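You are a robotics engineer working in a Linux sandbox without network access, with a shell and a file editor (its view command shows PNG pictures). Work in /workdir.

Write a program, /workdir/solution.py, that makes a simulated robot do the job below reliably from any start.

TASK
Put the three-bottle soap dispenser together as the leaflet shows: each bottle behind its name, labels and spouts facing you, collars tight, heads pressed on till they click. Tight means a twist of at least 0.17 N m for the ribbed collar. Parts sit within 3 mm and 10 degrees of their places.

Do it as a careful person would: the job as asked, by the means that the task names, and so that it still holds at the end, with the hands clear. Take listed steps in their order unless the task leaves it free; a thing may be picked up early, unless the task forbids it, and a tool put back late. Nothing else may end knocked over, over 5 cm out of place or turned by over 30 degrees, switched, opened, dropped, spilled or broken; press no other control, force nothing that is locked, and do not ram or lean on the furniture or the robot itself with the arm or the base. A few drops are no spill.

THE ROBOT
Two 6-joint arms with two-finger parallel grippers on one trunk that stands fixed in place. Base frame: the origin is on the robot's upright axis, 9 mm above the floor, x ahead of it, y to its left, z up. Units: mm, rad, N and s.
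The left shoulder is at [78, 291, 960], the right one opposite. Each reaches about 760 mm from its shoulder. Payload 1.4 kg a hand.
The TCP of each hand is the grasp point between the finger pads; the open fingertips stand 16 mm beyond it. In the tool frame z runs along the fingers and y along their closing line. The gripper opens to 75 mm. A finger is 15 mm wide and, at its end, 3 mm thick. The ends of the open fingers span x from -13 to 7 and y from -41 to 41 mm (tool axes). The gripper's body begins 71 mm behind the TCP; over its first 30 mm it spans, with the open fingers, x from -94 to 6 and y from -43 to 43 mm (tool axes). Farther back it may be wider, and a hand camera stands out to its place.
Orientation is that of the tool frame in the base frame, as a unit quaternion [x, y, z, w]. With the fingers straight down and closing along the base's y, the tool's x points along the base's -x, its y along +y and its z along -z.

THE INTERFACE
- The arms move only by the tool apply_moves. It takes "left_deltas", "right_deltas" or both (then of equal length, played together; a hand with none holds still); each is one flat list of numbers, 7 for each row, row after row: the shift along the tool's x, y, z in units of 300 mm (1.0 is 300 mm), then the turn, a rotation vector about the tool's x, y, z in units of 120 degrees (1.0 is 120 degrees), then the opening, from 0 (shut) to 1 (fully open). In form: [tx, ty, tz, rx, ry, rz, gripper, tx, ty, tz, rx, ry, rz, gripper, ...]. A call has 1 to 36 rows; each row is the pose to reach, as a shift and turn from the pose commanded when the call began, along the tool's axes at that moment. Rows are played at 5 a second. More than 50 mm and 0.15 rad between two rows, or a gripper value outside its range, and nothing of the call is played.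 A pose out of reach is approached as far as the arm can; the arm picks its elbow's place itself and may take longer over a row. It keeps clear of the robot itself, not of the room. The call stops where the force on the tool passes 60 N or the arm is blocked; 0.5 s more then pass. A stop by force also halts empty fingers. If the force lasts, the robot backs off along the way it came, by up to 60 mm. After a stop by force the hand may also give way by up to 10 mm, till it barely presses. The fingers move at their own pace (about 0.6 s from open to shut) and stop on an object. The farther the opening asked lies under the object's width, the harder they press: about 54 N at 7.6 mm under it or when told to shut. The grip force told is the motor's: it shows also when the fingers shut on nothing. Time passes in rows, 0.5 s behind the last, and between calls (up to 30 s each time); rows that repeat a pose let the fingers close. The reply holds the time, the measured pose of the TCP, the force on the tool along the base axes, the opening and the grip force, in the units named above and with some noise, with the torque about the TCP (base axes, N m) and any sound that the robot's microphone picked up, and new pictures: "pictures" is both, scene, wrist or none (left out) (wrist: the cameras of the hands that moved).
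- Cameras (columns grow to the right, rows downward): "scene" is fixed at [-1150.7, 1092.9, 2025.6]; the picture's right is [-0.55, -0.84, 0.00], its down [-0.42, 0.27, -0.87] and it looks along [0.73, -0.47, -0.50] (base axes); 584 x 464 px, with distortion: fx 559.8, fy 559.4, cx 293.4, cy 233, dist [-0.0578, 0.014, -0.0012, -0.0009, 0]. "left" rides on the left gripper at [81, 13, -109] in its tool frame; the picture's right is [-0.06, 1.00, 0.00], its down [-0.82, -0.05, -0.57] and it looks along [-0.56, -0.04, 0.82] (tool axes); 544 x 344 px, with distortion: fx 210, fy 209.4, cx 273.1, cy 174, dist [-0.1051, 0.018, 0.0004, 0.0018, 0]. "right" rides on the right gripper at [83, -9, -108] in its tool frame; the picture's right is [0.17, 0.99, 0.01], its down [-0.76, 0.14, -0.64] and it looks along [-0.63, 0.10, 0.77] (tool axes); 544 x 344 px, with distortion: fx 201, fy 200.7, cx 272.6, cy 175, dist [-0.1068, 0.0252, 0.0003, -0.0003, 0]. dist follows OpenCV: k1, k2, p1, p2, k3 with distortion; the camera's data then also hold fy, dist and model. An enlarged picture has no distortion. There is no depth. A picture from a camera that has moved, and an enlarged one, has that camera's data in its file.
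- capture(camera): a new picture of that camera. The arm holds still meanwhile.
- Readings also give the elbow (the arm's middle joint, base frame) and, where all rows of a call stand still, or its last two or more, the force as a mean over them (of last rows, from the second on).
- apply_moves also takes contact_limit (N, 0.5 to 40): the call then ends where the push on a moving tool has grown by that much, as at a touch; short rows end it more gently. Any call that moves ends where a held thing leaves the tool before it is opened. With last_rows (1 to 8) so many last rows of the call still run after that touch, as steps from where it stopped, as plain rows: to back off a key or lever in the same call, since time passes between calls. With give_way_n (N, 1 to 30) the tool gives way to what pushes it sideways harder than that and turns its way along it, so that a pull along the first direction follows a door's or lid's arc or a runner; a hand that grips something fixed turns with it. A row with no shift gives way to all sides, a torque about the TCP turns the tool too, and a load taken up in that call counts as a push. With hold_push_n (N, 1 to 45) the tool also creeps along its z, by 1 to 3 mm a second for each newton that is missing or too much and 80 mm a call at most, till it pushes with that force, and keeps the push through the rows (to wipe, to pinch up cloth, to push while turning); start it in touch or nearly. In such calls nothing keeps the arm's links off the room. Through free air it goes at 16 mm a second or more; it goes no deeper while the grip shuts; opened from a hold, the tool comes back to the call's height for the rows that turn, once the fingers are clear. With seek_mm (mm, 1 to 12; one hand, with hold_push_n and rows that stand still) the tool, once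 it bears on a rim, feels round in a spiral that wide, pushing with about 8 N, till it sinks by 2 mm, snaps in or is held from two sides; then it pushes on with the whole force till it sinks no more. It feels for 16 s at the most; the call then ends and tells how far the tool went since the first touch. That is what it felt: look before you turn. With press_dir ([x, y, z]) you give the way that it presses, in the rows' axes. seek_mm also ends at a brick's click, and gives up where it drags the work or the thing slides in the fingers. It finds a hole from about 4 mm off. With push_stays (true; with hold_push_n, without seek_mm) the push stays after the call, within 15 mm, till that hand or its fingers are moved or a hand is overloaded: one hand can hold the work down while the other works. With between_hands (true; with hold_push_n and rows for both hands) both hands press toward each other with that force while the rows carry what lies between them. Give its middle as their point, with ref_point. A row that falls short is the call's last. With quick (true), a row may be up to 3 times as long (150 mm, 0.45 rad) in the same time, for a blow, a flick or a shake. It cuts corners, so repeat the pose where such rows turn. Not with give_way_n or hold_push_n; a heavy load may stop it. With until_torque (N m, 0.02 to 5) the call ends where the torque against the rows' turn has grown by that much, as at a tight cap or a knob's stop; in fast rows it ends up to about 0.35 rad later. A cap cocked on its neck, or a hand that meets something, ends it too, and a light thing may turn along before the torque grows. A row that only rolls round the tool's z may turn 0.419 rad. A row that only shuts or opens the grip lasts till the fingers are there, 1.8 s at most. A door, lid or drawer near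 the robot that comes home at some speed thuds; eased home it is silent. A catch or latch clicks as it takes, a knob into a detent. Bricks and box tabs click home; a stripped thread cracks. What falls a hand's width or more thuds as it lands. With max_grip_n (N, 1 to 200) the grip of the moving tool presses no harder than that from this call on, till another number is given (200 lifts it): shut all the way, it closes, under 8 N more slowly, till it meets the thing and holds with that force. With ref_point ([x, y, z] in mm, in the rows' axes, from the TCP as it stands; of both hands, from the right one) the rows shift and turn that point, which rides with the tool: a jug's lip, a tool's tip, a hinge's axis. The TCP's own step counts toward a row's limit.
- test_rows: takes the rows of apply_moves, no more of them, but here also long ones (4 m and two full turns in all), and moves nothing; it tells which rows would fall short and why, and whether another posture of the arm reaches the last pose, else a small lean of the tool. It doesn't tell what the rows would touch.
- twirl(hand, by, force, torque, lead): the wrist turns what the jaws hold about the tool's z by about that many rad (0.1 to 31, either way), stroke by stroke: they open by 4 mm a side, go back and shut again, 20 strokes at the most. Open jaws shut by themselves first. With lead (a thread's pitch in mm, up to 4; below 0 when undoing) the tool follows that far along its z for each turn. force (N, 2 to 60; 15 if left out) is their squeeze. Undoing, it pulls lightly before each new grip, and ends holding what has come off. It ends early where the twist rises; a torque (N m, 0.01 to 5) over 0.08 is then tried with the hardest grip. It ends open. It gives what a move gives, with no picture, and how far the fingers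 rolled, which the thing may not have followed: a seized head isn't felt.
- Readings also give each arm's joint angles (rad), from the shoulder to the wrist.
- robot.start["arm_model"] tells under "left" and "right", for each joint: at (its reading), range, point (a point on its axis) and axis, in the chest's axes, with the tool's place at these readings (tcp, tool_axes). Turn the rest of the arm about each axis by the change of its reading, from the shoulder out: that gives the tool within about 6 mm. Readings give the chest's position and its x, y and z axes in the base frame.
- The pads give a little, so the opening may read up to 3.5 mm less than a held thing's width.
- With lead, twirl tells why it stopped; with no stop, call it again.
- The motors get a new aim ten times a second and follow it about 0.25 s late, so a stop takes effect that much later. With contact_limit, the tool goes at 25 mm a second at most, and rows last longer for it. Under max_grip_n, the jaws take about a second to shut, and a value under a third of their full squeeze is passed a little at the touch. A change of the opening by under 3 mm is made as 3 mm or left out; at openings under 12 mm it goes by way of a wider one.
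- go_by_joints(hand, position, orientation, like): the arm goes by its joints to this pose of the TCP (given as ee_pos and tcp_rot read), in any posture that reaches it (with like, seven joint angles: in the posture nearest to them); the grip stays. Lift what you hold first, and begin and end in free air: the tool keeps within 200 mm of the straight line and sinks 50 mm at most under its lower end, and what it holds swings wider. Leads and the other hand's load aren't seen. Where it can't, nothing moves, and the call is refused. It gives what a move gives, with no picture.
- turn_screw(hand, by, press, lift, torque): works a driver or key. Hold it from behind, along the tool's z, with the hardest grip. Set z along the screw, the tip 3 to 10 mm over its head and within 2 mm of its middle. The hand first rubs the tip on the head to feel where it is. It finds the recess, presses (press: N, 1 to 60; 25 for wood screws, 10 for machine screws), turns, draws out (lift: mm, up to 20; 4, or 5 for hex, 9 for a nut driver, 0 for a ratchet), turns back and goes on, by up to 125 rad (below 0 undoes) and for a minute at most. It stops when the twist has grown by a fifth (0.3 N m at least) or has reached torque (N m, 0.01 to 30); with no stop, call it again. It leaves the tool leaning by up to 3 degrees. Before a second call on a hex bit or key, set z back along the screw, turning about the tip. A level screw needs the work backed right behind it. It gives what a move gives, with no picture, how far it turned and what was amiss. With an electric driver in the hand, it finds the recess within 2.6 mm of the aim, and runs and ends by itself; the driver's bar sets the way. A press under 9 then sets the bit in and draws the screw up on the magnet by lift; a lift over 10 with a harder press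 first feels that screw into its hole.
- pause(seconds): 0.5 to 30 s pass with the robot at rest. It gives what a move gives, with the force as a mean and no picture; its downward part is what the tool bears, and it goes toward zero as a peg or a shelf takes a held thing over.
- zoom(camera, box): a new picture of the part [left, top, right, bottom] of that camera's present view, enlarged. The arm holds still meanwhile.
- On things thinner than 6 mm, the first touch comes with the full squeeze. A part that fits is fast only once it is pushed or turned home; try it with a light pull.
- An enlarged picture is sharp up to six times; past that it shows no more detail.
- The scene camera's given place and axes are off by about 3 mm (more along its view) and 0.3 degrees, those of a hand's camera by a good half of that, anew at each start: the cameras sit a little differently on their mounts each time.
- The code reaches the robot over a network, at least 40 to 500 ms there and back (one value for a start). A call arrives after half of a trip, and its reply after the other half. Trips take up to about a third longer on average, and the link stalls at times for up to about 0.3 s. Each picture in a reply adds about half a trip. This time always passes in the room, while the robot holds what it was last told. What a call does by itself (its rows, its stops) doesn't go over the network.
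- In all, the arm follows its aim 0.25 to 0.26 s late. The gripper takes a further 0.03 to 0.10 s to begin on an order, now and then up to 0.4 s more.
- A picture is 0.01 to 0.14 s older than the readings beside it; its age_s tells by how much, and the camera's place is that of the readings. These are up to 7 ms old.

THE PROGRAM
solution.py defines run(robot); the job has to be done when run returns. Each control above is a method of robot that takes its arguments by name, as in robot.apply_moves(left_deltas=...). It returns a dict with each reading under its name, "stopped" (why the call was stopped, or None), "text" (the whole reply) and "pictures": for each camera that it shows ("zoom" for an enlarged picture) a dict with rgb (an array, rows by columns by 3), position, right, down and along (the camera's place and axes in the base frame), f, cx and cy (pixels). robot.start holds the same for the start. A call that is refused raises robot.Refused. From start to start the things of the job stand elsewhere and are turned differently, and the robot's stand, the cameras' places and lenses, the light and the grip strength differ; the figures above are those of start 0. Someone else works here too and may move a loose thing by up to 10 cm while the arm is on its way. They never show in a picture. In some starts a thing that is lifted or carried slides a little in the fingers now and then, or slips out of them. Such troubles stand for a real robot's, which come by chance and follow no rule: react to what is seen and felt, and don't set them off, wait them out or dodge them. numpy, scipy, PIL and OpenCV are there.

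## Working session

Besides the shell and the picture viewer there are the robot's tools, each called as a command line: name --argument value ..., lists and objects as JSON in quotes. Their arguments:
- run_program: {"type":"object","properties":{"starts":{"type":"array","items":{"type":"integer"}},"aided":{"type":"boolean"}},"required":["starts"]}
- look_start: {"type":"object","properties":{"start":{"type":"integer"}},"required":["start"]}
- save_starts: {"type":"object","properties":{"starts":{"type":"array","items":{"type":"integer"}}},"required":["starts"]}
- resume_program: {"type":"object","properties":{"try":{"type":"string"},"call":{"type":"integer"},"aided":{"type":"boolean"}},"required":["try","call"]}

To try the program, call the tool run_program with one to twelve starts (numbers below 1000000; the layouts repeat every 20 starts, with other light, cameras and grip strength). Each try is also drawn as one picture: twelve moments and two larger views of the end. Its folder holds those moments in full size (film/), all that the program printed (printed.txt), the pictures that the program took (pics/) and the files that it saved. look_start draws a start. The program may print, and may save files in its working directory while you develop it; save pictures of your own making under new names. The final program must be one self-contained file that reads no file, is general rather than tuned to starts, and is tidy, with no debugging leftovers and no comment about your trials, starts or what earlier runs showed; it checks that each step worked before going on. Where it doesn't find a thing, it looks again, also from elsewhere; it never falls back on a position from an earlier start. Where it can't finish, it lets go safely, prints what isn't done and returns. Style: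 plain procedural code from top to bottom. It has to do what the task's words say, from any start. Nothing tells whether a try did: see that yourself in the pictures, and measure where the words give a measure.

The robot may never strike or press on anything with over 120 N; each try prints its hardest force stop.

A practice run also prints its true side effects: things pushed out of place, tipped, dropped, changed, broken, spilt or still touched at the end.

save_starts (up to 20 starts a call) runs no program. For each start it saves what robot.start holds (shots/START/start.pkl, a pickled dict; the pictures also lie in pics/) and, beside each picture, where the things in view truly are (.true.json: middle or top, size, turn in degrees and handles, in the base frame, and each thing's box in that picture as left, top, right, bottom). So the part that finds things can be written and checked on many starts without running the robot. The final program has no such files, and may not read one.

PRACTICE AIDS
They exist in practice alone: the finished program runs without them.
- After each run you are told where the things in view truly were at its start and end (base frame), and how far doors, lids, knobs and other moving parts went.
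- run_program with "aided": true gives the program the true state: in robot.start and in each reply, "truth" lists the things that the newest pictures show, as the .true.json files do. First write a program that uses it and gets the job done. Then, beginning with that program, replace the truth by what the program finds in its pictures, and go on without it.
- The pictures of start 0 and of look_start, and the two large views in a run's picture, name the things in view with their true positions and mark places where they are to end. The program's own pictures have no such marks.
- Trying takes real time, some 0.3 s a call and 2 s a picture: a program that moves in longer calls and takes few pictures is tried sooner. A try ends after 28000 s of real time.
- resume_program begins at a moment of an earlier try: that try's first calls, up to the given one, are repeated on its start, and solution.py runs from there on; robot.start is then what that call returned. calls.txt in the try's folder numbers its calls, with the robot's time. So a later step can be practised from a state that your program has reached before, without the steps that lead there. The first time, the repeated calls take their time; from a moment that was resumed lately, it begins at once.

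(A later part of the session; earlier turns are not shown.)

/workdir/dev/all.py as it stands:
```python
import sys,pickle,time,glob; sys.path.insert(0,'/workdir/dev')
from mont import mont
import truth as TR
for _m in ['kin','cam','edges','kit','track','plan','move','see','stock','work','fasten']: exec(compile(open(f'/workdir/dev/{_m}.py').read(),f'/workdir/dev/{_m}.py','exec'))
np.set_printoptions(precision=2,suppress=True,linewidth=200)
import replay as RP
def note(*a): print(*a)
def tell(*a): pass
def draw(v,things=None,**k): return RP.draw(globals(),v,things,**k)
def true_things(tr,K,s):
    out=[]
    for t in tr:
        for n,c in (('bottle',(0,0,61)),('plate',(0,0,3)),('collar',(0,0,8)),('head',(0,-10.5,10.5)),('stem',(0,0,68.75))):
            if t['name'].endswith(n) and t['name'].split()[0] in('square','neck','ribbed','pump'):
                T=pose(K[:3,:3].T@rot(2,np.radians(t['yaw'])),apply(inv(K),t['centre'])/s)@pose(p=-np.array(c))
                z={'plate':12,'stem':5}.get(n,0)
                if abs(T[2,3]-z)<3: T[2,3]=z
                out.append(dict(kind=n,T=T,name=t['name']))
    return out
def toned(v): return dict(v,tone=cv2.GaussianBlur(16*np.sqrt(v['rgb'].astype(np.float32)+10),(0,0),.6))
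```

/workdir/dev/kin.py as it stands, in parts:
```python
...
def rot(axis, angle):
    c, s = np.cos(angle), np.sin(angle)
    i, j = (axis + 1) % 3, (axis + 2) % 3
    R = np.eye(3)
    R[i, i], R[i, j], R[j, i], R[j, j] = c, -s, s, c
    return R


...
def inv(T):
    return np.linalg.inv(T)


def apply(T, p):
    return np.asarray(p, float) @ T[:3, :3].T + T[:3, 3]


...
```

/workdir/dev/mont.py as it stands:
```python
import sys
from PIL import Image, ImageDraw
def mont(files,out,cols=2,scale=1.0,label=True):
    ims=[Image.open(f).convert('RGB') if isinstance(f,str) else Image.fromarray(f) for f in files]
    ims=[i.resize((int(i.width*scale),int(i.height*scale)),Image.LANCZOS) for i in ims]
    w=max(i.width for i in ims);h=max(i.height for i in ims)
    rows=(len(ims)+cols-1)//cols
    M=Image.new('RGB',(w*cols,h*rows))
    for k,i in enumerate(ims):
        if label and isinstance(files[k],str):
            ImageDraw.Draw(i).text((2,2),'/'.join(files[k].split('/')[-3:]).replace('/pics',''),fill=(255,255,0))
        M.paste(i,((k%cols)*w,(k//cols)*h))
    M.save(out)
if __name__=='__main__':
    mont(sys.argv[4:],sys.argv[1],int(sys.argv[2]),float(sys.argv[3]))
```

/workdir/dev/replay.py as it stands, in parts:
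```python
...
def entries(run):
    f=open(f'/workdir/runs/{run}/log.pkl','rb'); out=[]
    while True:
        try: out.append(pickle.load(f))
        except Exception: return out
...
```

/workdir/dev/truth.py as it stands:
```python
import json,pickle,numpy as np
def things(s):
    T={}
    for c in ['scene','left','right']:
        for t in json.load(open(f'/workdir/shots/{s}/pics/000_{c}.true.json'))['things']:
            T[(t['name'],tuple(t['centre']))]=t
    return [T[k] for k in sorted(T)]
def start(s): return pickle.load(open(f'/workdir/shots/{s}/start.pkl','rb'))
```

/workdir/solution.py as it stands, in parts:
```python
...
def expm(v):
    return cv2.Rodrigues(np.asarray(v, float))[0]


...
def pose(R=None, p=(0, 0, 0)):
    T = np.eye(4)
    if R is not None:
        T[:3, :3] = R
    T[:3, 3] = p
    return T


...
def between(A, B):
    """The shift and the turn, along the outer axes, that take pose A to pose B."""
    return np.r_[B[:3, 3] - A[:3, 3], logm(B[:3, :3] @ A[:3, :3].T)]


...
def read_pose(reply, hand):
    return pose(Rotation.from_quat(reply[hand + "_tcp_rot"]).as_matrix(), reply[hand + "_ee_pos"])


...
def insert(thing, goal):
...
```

```bash
cd /workdir && grep -n -B6 -A3 "'PRESS" runs/013_start1/solution.py | cut -c1-200; cat > tmp/k.py <<'E'
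import sys,re; sys.path.insert(0,'dev')
from all import *
from replay import entries
for s in (1,10,13,15,17,19,2,3,4,5,7,9):
    run=f'013_start{s}'; L=entries(run)
    W=[int(l[1:].split()[0]) for l in open(f'runs/{run}/notes.txt') if ' PRESS ' in l]
    h='left' if 'left_deltas' in L[W[0]][1] else 'right'
    j=W[0]-1
    while h+'_ee_pos' not in L[j][2]: j-=1
    Tc=read_pose(L[j][2],h); out=[]
    for i in W+[W[-1]+1]:
        D=np.array(L[i][1][h+'_deltas']).reshape(-1,7)
        lag=[between(read_pose(L[min(i,W[-1])][2],h),Tc@pose(expm(d[3:6]*np.radians(120)),d[:3]*300)) for d in D]
        d=D[-1]; Tc=Tc@pose(expm(d[3:6]*np.radians(120)),d[:3]*300)
        out.append((len(D),[int(np.linalg.norm(l[:3])) for l in lag],[round(float(np.linalg.norm(l[3:])),2) for l in lag[::4]]))
    print(s,*out[-2:], L[W[-1]+1][2][h+'_ft_force'])
E
python3 tmp/k.py
```

```text
1403-        note('      true', t['name'][-22:], p6(t['T'])[[0, 1, 2, 5]], 'tilt', t['tilt'], 'ERR', apply(T, t['c']) - t['at'], round(p6(inv(t['T']) @ T)[5], 1) if thing['kind'] in ('bottle', 'head',
1404-
1405-def press(hand, point, forces):
1406-    q = ARMS[hand]["q"]; last = 0
1407-    for force in forces:
1408-        reply = play(hand, [q + bearing(hand, q, point, f) for f in np.linspace(last, force, 4)[1:]] + quiver(q + bearing(hand, q, point, force))[4:]); last = force
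1409:        note('PRESS', force, between(hand_pose(hand, q), hand_pose(hand)) * [1, 1, 1, 57, 57, 57], ARMS[hand]["force"], ARMS[hand]["width"])
1410-        if "click" in reply["text"]: break
1411-    play(hand, [q + bearing(hand, q, point, f) for f in np.linspace(last, 3, 8)[1:]] + quiver(q + bearing(hand, q, point, 3))[4:])
1412-    note('EASED', between(hand_pose(hand, q), hand_pose(hand)) * [1, 1, 1, 57, 57, 57], ARMS[hand]["force"], ARMS[hand]["width"])
1 (8, [145, 155, 165, 170, 162, 169, 163, 165], [0.5, 0.56]) (8, [175, 185, 195, 199, 191, 198, 192, 195], [0.61, 0.67]) [-0.8, 0.0, 6.0]
10 (8, [157, 168, 178, 183, 174, 182, 175, 178], [0.53, 0.59]) (8, [189, 199, 209, 214, 205, 212, 206, 209], [0.64, 0.7]) [-3.6, -0.4, 5.3]
13 (8, [165, 179, 193, 201, 186, 199, 189, 193], [0.51, 0.58]) (8, [207, 220, 233, 241, 227, 238, 229, 233], [0.65, 0.72]) [-9.2, -4.7, 1.5]
15 (8, [153, 162, 171, 175, 167, 174, 168, 171], [0.53, 0.58]) (8, [179, 188, 196, 200, 192, 199, 194, 196], [0.63, 0.68]) [-0.2, -0.2, 3.4]
17 (8, [145, 156, 166, 173, 159, 171, 162, 166], [0.48, 0.52]) (8, [178, 189, 201, 208, 195, 205, 197, 201], [0.59, 0.65]) [-3.1, 0.1, 5.1]
19 (8, [143, 153, 162, 168, 158, 166, 159, 162], [0.49, 0.54]) (8, [173, 184, 195, 200, 191, 199, 192, 195], [0.6, 0.67]) [0.9, -0.4, 3.2]
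2 (8, [154, 168, 181, 189, 174, 186, 177, 181], [0.48, 0.55]) (8, [194, 207, 219, 227, 213, 225, 215, 219], [0.62, 0.68]) [-4.9, -0.9, 0.7]
3 (8, [170, 181, 192, 199, 187, 197, 189, 192], [0.56, 0.62]) (8, [206, 219, 232, 237, 227, 236, 229, 232], [0.69, 0.77]) [-8.2, -1.8, 4.7]
4 (8, [157, 168, 178, 184, 173, 182, 175, 178], [0.52, 0.58]) (8, [188, 198, 207, 213, 203, 211, 204, 207], [0.64, 0.7]) [0.5, 0.0, 3.2]
5 (8, [167, 181, 194, 202, 188, 200, 190, 194], [0.5, 0.57]) (8, [208, 221, 234, 241, 227, 239, 230, 234], [0.64, 0.71]) [-13.5, 7.4, 4.3]
7 (8, [146, 159, 172, 179, 165, 177, 168, 172], [0.46, 0.52]) (8, [184, 196, 208, 215, 202, 212, 204, 208], [0.58, 0.65]) [-6.1, -2.6, 0.9]
9 (8, [169, 180, 191, 198, 186, 196, 188, 191], [0.55, 0.6]) (8, [204, 217, 230, 236, 224, 234, 226, 230], [0.67, 0.75]) [-3.6, 1.8, 3.4]
```

```bash
cd /workdir && cat > tmp/k.py <<'E'
import sys,re; sys.path.insert(0,'dev')
from all import *
from replay import entries
for run in ('013_start5','014_start105'):
    L=entries(run); K=None; last=None
    for i,(n,k,r) in enumerate(L):
        tr=r.get('truth') or []
        for t in tr:
            if t['name']=='dispenser holder' and K is None: K=pose(rot(2,np.radians(t['yaw'])),t['centre'][:2]+[t['foot_top_z'][0]]); sc=(t['foot_top_z'][1]-t['foot_top_z'][0])/129.7
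        tm=r.get('time_s') or (tm if i else 0)
        for t in tr:
            if t['name']=='pump stem' and K is not None:
                p=apply(inv(K),t['centre'])/sc
                if p[0]>325 and (last is None or np.abs(p-last).max()>.5): print(run,i,tm,p,t['tilt'],t['yaw'],t.get('size')); last=p
for s in (5,25):
    for t in TR.things(s):
        if t['name']=='pump stem': print(s,t['centre'],t['tilt'])
for s in range(20):
    print(s,[t['tilt'] for t in TR.things(s) if t['name'] in('pump stem','pump head','ribbed collar')])
E
python3 tmp/k.py
```

```text
013_start5 0 0 [360.27  89.36  73.08] 6 70.0 [21.0, 21.0, 134.0]
013_start5 90 214.4 [359.46  90.57  73.08] 10 70.0 [21.0, 21.0, 134.0]
013_start5 94 214.4 [359.23  94.81  73.08] 17 70.0 [21.0, 21.0, 134.0]
014_start105 0 0 [360.27  89.36  73.08] 6 70.0 [21.0, 21.0, 134.0]
014_start105 64 131.9 [360.27  89.36  72.06] 8 70.0 [21.0, 21.0, 134.0]
014_start105 66 134.7 [359.46  90.57  73.08] 9 70.0 [21.0, 21.0, 134.0]
014_start105 96 197.7 [359.66  91.58  71.03] 13 71.0 [21.0, 21.0, 134.0]
014_start105 97 198.9 [358.84  92.79  71.03] 14 71.0 [21.0, 21.0, 134.0]
014_start105 98 200.5 [359.23  94.81  73.08] 18 71.0 [21.0, 21.0, 134.0]
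014_start105 123 254.9 [358.5  118.02   7.21] 85 96.0 [21.0, 21.0, 134.0]
5 [610.0, -31.0, 816.0] 6
5 [611.0, 78.0, 817.0] 0
5 [620.0, 32.0, 817.0] 0
25 [610.0, -31.0, 816.0] 6
25 [611.0, 78.0, 817.0] 0
25 [620.0, 32.0, 817.0] 0
0 [0, 0, 0, 0, 0, 0, 0, 0, 0]
1 [0, 0, 0, 0, 0, 0, 0, 0, 0]
2 [0, 0, 0, 0, 0, 0, 0, 0, 0]
3 [0, 0, 0, 0, 0, 0, 0, 0, 0]
4 [0, 0, 0, 0, 0, 0, 0, 0, 0]
5 [0, 0, 0, 6, 0, 0, 0, 0, 0]
6 [0, 0, 0, 0, 0, 0, 0, 0, 0]
7 [0, 0, 0, 0, 0, 0, 0, 0, 0]
8 [0, 0, 0, 0, 0, 0, 0, 0, 0]
9 [0, 0, 0, 0, 0, 0, 0, 0, 0]
10 [0, 0, 0, 0, 0, 0, 0, 0, 0]
11 [0, 0, 0, 0, 0, 0, 0, 0, 0]
12 [0, 0, 0, 0, 0, 0, 0, 0, 0]
13 [0, 0, 0, 0, 0, 0, 0, 0, 0]
14 [0, 0, 0, 0, 0, 0, 0, 0, 0]
15 [0, 0, 0, 0, 0, 0, 0, 0, 0]
16 [0, 0, 0, 0, 0, 0, 0, 0, 0]
17 [0, 0, 0, 0, 0, 0, 0, 0, 0]
18 [0, 0, 0, 0, 0, 0, 0, 0, 0]
19 [0, 0, 0, 0, 0, 0, 0, 0, 0]
```

```bash
cd /workdir && grep -E "candidate|inspect|STEP|LOST|tags|true pump stem" runs/014_start105/notes.txt | awk '!/candidate/ || $0 ~ /quality 0\.[0-9]+ 0\.[4-9]/' | cut -c1-150 | head -42; for s in 100 101 102 103 106 108 111 112 114 117; do echo $s $(grep -c inspect runs/014_start$s/notes.txt) $(grep -m1 "PLAN bottle" runs/014_start$s/notes.txt | cut -c1-25); done
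```

```text
[4 0s 2c 0.1m] CHECKPOINT STEP right bottle
[6 8s 3c 0.2m] inspect left [-280.    0.   40.] [-218.07 -158.91  292.16] True
[7 8s 4c 0.3m]   candidate bottle [-297.39  -79.64    0.35    0.05    0.03   14.57] quality 0.91 0.93 [-0.45  0.43 -0.4 ]
[8 8s 4c 0.3m]   candidate bottle [-377.06  -81.07    0.34    0.03    0.01    2.98] quality 0.74 0.88 [-0.35 -0.1  -0.2 ]
[9 8s 8c 0.5m]   candidate plate [-286.08  112.     13.42    0.06    0.02   15.11] quality 0.77 0.92 [ 0.51 -0.07  0.16]
[13 26s 14c 1.0m] inspect right [290. -70.  40.] [ 403.12 -255.89  308.7 ] True
[14 26s 15c 1.2m]   candidate stem [363.02  81.6    4.98   1.01  -0.45  -0.  ] quality 0.49 0.65 [ 0.51  0.1  -0.03]
[14 26s 15c 1.2m]       true pump stem [360.35  89.38   4.35 149.  ] tilt 6 ERR [ 2.13 -9.    0.62] 
[15 26s 15c 1.2m]   candidate collar [251.48   1.53  -0.15  -0.01  -0.    -0.  ] quality 0.64 0.79 [0.36 0.07 0.05]
[16 26s 16c 1.2m]   candidate collar [364.39   9.09  -0.02  -0.01  -0.    -0.  ] quality 0.61 0.69 [0.39 0.07 0.06]
[17 26s 16c 1.2m]   candidate collar [317.87 -27.94  -0.12  -0.01  -0.     0.  ] quality 0.42 0.70 [0.33 0.07 0.07]
[18 26s 19c 1.5m]   candidate head [400.29 -94.02  -0.17   0.01  -0.01  30.31] quality 0.59 0.66 [-0.39  0.12  0.07]
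[19 26s 19c 1.6m]   candidate head [292.49 -98.01  -0.26   0.01   0.01 -72.69] quality 0.51 0.75 [-0.33  0.1   0.07]
[20 26s 19c 1.6m]   candidate head [222.62 -73.77  -0.24   0.    -0.   158.03] quality 0.40 0.47 [-0.14  0.1   0.07]
[23 41s 21c 1.8m] inspect right [290. 150.  40.] [ 414.52 -160.58  258.47] True
[24 41s 23c 2.0m]   candidate stem [298.8  112.18   5.06   0.65   0.3   -0.  ] quality 0.65 0.77 [ 0.48  0.12 -0.02]
[24 41s 23c 2.0m]       true pump stem [298.49 111.81   5.34 153.  ] tilt 0 ERR [ 0.68 -0.41 -0.29] 
[25 41s 23c 2.0m]   candidate stem [250.21 112.4    5.06   0.63   0.4   -0.  ] quality 0.51 0.64 [ 0.31  0.13 -0.04]
[25 41s 23c 2.0m]       true pump stem [250.26 111.75   5.34 -81.  ] tilt 0 ERR [ 0.43 -0.1  -0.29] 
[28 54s 27c 2.3m] inspect left [-280.  130.   40.] [-170.01 -136.26  319.7 ] True
[38 68s 32c 2.8m] inspect left [-280. -110.   40.] [-221.75 -211.97  315.56] True
[39 68s 33c 2.9m]   candidate bottle [-162.22  -74.2     0.7     0.09    0.15   16.63] quality 0.87 0.91 [ 0.27  0.14 -0.09]
[41 77s 36c 3.1m] inspect left [  0. -30.  30.] [ -66.25 -279.01  338.89] True
[42 77s 36c 3.1m] tags [ 0.38  0.13 -0.08] [4.39 5.19 4.56] [array([-0.45,  0.43, -0.4 ]), array([-0.35, -0.1 , -0.2 ]), array([ 0.27,  0.14, -0.09])]
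[44 84s 37c 3.2m] inspect left [-377.04  -81.1    70.34] [-496.61 -283.94  252.48] True
[71 136s 42c 4.8m] CHECKPOINT STEP middle bottle
[73 144s 43c 4.9m] inspect left [-280.    0.   40.] [-215.21 -156.28  286.3 ] True
[76 153s 46c 5.1m] inspect right [290. -70.  40.] [ 385.65 -238.87  267.93] True
[78 153s 49c 5.2m]   candidate head [222.4  -74.02   0.29   0.    -0.   172.6 ] quality 0.36 0.64 [-0.15  0.11  0.07]
[103 202s 53c 6.5m] CHECKPOINT STEP left bottle
[130 260s 56c 8.1m] CHECKPOINT STEP middle plate
[141 286s 57c 8.6m] CHECKPOINT STEP middle plate
[153 308s 58c 9.2m] CHECKPOINT STEP middle plate
[164 328s 60c 9.6m] CHECKPOINT STEP middle plate
[175 348s 61c 10.1m] CHECKPOINT STEP middle plate
[186 368s 62c 10.5m] CHECKPOINT STEP middle plate
100 43 [52 97s 36c 3.4m] PLAN bo
101 7 [37 66s 24c 2.4m] PLAN bo
102 7 [34 56s 23c 2.3m] PLAN bo
103 6 [33 50s 21c 1.4m] PLAN bo
106 12 [44 68s 26c 2.0m] PLAN bo
108 9 [27 44s 22c 1.9m] PLAN bo
111 39 [31 60s 27c 2.3m] PLAN bo
112 7 [37 76s 20c 1.8m] PLAN bo
114 5 [28 45s 21c 1.9m] PLAN bo
117 9 [38 84s 26c 2.4m] PLAN bo
```

```bash
cd /workdir && ls dev && wc -l dev/*.py && cat dev/build.py dev/ed.py dev/harness.py
```

```text
all.py
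ba2.py
ba3.py
ba4.py
build.py
cam.py
collect.py
e0.py
e1.py
e2.py
e3.py
ea.py
ed.py
edges.py
exp0.py
exp1.py
fasten.py
geo.py
harness.py
kin.py
kit.py
lint.py
main.py
mont.py
move.py
off.py
off2.py
plan.py
replay.py
see.py
stock.py
survey.py
track.py
truth.py
work.py
    20 dev/all.py
    88 dev/ba2.py
    23 dev/ba3.py
    33 dev/ba4.py
     7 dev/build.py
    18 dev/cam.py
    15 dev/collect.py
    83 dev/e0.py
   104 dev/e1.py
    36 dev/e2.py
    45 dev/e3.py
    31 dev/ea.py
     6 dev/ed.py
   207 dev/edges.py
    30 dev/exp0.py
    13 dev/exp1.py
   106 dev/fasten.py
    35 dev/geo.py
    50 dev/harness.py
   105 dev/kin.py
    21 dev/kit.py
    10 dev/lint.py
   100 dev/main.py
    15 dev/mont.py
   127 dev/move.py
   102 dev/off.py
     6 dev/off2.py
   131 dev/plan.py
    45 dev/replay.py
   225 dev/see.py
   130 dev/stock.py
    39 dev/survey.py
   230 dev/track.py
     8 dev/truth.py
   162 dev/work.py
  2406 total
import sys,base64,zlib,re
final=sys.argv[1]=='final'
mods=['kin','cam','edges','kit','track','plan','move','see','stock','work']+(['fasten','main'] if final else sys.argv[1].split(','))
src=''.join(open(f'/workdir/dev/{m}.py').read() for m in mods)
if final: src=''.join(l for l in src.splitlines(True) if not l.rstrip().endswith('#dev'))
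if len(sys.argv)>2: src+='\nCHECKPOINT=%r\n'%base64.b64encode(zlib.compress(open(sys.argv[2],'rb').read()))
open('/workdir/solution.py','w').write(src); compile(src,'s','exec')
def sub(f,a,b,n=1):
    p=f'/workdir/dev/{f}.py'; s=open(p).read(); assert s.count(a)>=1,(f,a); assert n==0 or s.count(a)==n,(f,a,s.count(a)); open(p,'w').write(s.replace(a,b))
def func(f,name,new):
    import re
    p=f'/workdir/dev/{f}.py'; s=open(p).read(); i=s.index(f'\ndef {name}(')+1; m=re.search(r'\n\n\n(?=\S)',s[i:]); j=i+m.start()+1 if m else len(s)
    open(p,'w').write(s[:i]+new.strip('\n')+'\n'+s[j:] if new.strip() else s[:i-2]+s[j:])


import pickle, time, base64, zlib
np.set_printoptions(precision=2, suppress=True, linewidth=220)
T0 = time.time()
class Logged:
    offline = False
    def __init__(self, robot):
        self.r = robot; self.Refused = robot.Refused; self.start = robot.start; self.n = 0
        self.f = open('log.pkl', 'wb'); self.put('start', {}, robot.start); self.last = robot.start; self.truth = robot.start.get('truth'); self.t = 0
    def put(self, name, kw, r):
        r = dict(r); r['pictures'] = {c: dict(p, rgb=cv2.imencode('.png', p['rgb'])[1].tobytes()) for c, p in r['pictures'].items()}
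        pickle.dump((name, kw, r), self.f); self.f.flush()
    def __getattr__(self, name):
        def f(**kw):
            r = getattr(self.r, name)(**kw); self.n += 1; self.put(name, kw, r); self.last = r
            if r.get('truth'): self.truth = r['truth']
            self.t = r.get('time_s', self.t)
            extra = [l for l in r['text'].split('\n') if not l.startswith(('left', 'right', 'chest', 'time_s', 'stops so far'))]
            if extra and name not in ('zoom', 'capture'): note('TEXT', name, extra)
            return r
        return f
def note(*a):
    r = STATE.get('robot')
    print(f'[{r.n} {r.t:.0f}s {time.process_time():.0f}c {(time.time() - T0) / 60:.1f}m]', *a, file=open('notes.txt', 'a') if not r.offline else None)
def checkpoint(tag):
    r = STATE['robot']; note('CHECKPOINT', tag)
    if not r.offline: pickle.dump(({k: v for k, v in STATE.items() if k not in ('robot',)}, {h: {k: v for k, v in a.items() if k != 'views'} for h, a in ARMS.items()}, THINGS), open(f'cp_{r.n}.pkl', 'wb'))
def restore(robot):
    s, a, t = pickle.loads(zlib.decompress(base64.b64decode(CHECKPOINT)))
    STATE.update(s, robot=robot); ARMS.update(a); THINGS[:] = t
def p6(T): return np.r_[T[:3, 3], np.degrees(logm(T[:3, :3]))]
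def true_parts(tr):
    out = []
    B = [t for t in tr if t['name'] == 'dispenser holder']
    if 'K' not in STATE and B: STATE['K'] = pose(rot(2, np.radians(B[0]['yaw'])), B[0]['centre'][:2] + [B[0]['foot_top_z'][0]])
    K = STATE.get('K', to_base(EYE))
    for t in tr:
        for n, c in (('bottle', (0, 0, 61)), ('plate', (0, 0, 3)), ('collar', (0, 0, 8)), ('head', (0, -10.5, 10.5)), ('stem', (0, 0, 68.75))):
            if t['name'].endswith(n) and t['name'].split()[0] in ('square', 'neck', 'ribbed', 'pump'):
                T = pose(K[:3, :3].T @ rot(2, np.radians(t['yaw'])), apply(inv(K), t['centre']) / scale())
                out.append(dict(kind=n, T=T @ pose(p=-np.array(c)), name=t['name'], tilt=t['tilt'], c=c, at=T[:3, 3]))
    return out
def tell(thing, T=None):
    if not STATE['robot'].truth: return
    T = where(thing) if T is None else T
    c = [t for t in true_parts(STATE['robot'].truth) if t['kind'] == thing['kind']]
    if c:
        t = min(c, key=lambda t: np.linalg.norm(t['at'] - apply(T, t['c'])))
        note('      true', t['name'][-22:], p6(t['T'])[[0, 1, 2, 5]], 'tilt', t['tilt'], 'ERR', apply(T, t['c']) - t['at'], round(p6(inv(t['T']) @ T)[5], 1) if thing['kind'] in ('bottle', 'head', 'plate') else '')
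```

```bash
cd /workdir && cat dev/kin.py dev/cam.py dev/kit.py
```

```text
import numpy as np
import cv2
from scipy.spatial.transform import Rotation

SIDE = {"left": -1.0, "right": 1.0}
UPPER, FORE, BEND, LINK = 264.0, 252.25, 0.24, 74.0
WRIST = np.array([-44.0, 0.0, -166.3])
LOW = np.array([-2.55, -1.535, 0.24, -1.535, -1.535, -2.059])
HIGH = np.array([2.55, 2.059, 3.054, 1.535, 1.535, 2.059])


def rot(axis, angle):
    c, s = np.cos(angle), np.sin(angle)
    i, j = (axis + 1) % 3, (axis + 2) % 3
    R = np.eye(3)
    R[i, i], R[i, j], R[j, i], R[j, j] = c, -s, s, c
    return R


def expm(v):
    return cv2.Rodrigues(np.asarray(v, float))[0]


def logm(R):
    return Rotation.from_matrix(R).as_rotvec()


def pose(R=None, p=(0, 0, 0)):
    T = np.eye(4)
    if R is not None:
        T[:3, :3] = R
    T[:3, 3] = p
    return T


def inv(T):
    return np.linalg.inv(T)


def apply(T, p):
    return np.asarray(p, float) @ T[:3, :3].T + T[:3, 3]


def raised(T, height):
    return pose(p=(0, 0, height)) @ T


def between(A, B):
    """The shift and the turn, along the outer axes, that take pose A to pose B."""
    return np.r_[B[:3, 3] - A[:3, 3], logm(B[:3, :3] @ A[:3, :3].T)]


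def chain(hand, q):
    """The tool's pose, and a point on each joint's axis and that axis."""
    base = np.array([60.0, -300.0 * SIDE[hand], 960.0])
    R = rot(2, q[0])
    out, side, up = R.T
    shoulder = base + 20.0 * out
    a, b, c = q[1], q[1] + q[2] - BEND, q[1] + q[2] + q[3]
    elbow = shoulder + UPPER * (np.sin(a) * out + np.cos(a) * up)
    pitch = elbow + FORE * (np.sin(b) * out + np.cos(b) * up)
    R4 = R @ rot(1, c)
    wrist = pitch + LINK * R4[:, 2]
    R6 = R4 @ rot(0, q[4]) @ rot(2, q[5])
    points = np.array([base, shoulder, elbow, pitch, wrist, wrist])
    axes = np.array([up, side, side, side, R4[:, 0], R6[:, 2]])
    return pose(R6, wrist - R6 @ WRIST), points, axes


def fk(hand, q):
    return chain(hand, q)[0]


def ik(hand, T):
    """Joint angles for tool poses. Where the arm is too short, its elbow comes out straight."""
    x, y, z = np.moveaxis(T[..., :3, :3] @ WRIST + T[..., :3, 3] - [60.0, -300.0 * SIDE[hand], 960.0], -1, 0)
    q0 = np.arctan2(y, x)
    ahead, left, up = np.moveaxis(T[..., :3, :3], (-2, -1), (0, 1))
    out, side = np.cos(q0) * ahead + np.sin(q0) * left, np.cos(q0) * left - np.sin(q0) * ahead
    pitch = np.arctan2(out[2], up[2]) % (2 * np.pi)
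    r, z = np.hypot(x, y) - 20.0 - LINK * np.sin(pitch), z - LINK * np.cos(pitch)
    elbow = np.arccos(np.clip((r * r + z * z - UPPER ** 2 - FORE ** 2) / (2 * UPPER * FORE), -1, 1))
    q1 = np.arctan2(r, z) - np.arctan2(FORE * np.sin(elbow), UPPER + FORE * np.cos(elbow))
    return np.stack([q0, q1, elbow + BEND, pitch - q1 - elbow - BEND, -np.arcsin(np.clip(side[2], -1, 1)), np.arctan2(side[0], side[1])], -1)


def facing(heading, lean):
    """Tool axes with a level closing line: fingers down, leaning toward the heading."""
    return rot(2, heading) @ rot(1, np.pi - lean)


def read_joints(reply, hand):
    q, s = reply[hand + "_joint angles"], SIDE[hand]
    return np.array([s * q[0], q[1], q[3], q[4], s * (q[5] - np.pi / 2), s * q[6]])


def read_pose(reply, hand):
    return pose(Rotation.from_quat(reply[hand + "_tcp_rot"]).as_matrix(), reply[hand + "_ee_pos"])


def jacobian(hand, q, point=None):
    """Shift of a point that rides with the tool (mm) and the tool's turn, for each joint."""
    T, points, axes = chain(hand, q)
    point = T[:3, 3] if point is None else point
    return np.vstack([np.cross(axes, point - points).T, axes.T])


def camera_pose(picture):
    R = np.array([picture["right"], picture["down"], picture["along"]], float).T
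    u, _, vt = np.linalg.svd(R)
    return pose(u @ vt, picture["position"])


def to_pixels(picture, points):
    """Pixels of points that are given in the camera's axes."""
    z = np.maximum(points[..., 2], 1.0)
    x, y = points[..., 0] / z, points[..., 1] / z
    if picture.get("dist") is not None:
        k1, k2, p1, p2, k3 = picture["dist"]
        r2 = np.minimum(x * x + y * y, 6.0)
        k = 1 + r2 * (k1 + r2 * (k2 + r2 * k3))
        x, y = x * k + 2 * p1 * x * y + p2 * (r2 + 2 * x * x), y * k + p1 * (r2 + 2 * y * y) + 2 * p2 * x * y
    return np.stack([picture["f"] * x + picture["cx"], picture.get("fy", picture["f"]) * y + picture["cy"]], -1)


# The kit in its own units, which are millimetres but for a common scale that is measured at each start.
# The origin lies on the mat under the holder's middle: x to the right, y to the back, z up.
PITCH, POST_X = 68.0, 114.0
SEATS = (-PITCH, 0.0, PITCH)
NECK_Z = 136.2
MAT = [box(-440, 440, -164.6, 164.6, -8, 0, edges="outline")]
HOLDER = ([box(-124.2, 124.2, -42, 42, 0, 14.1), box(-97.2, 97.2, -29.3, -25.95, 14.1, 47.7), box(-97.2, 97.2, 25.95, 29.3, 14.1, 47.7)]
          + [box(a, b, -25.95, 25.95, 14.1, 47.7) for a, b in ((-97.2, -93.95), (-42.05, -25.95), (25.95, 42.05), (93.95, 97.2))]
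          + [rod(3.9, 14.1, 129.7, x) for x in (-POST_X, POST_X)]
          + [box(x - 29, x + 29, -29.95, -29.85, 23, 39, edges="outline") for x in SEATS])
RACK = [box(225.4, 375, 90.1, 129.9, 104.2, 110.1), box(225.4, 232.7, 90.1, 129.9, 0, 104.2), box(367.7, 375, 90.1, 129.9, 0, 104.2)]
SHAPES = {
    "bottle": [box(-25, 25, -25, 25, -0.35, 100.5, (5.8, 5.8, 2.1)), rod(11.5, 100, 122), hole(7.2, 122)],
    "plate": [box(-125, 125, -20, 20, 0, 6)] + [hole(12.85, 6, x) for x in SEATS] + [hole(4.45, 6, x) for x in (-POST_X, POST_X)],
    "stem": [rod(2.5, 0, 66, edges="outline"), rod(6.5, 74, 105.2, edges="outline"), rod(10.95, 105.2, 107.2),
             rod(6.8, 107.2, 127.2, rounding=0.8), rod(3.95, 127.2, 138, rounding=0.8)],
    "collar": [rod(16.55, 0, 16.2, rounding=0.8), hole(7.3, 16.2)],
    "head": [rod(12.9, 15, 21, rounding=1.7), rod(10.9, 0, 15), box(-3.95, 3.95, -33.9, -8, 14.1, 20, 1.7)],
}
```

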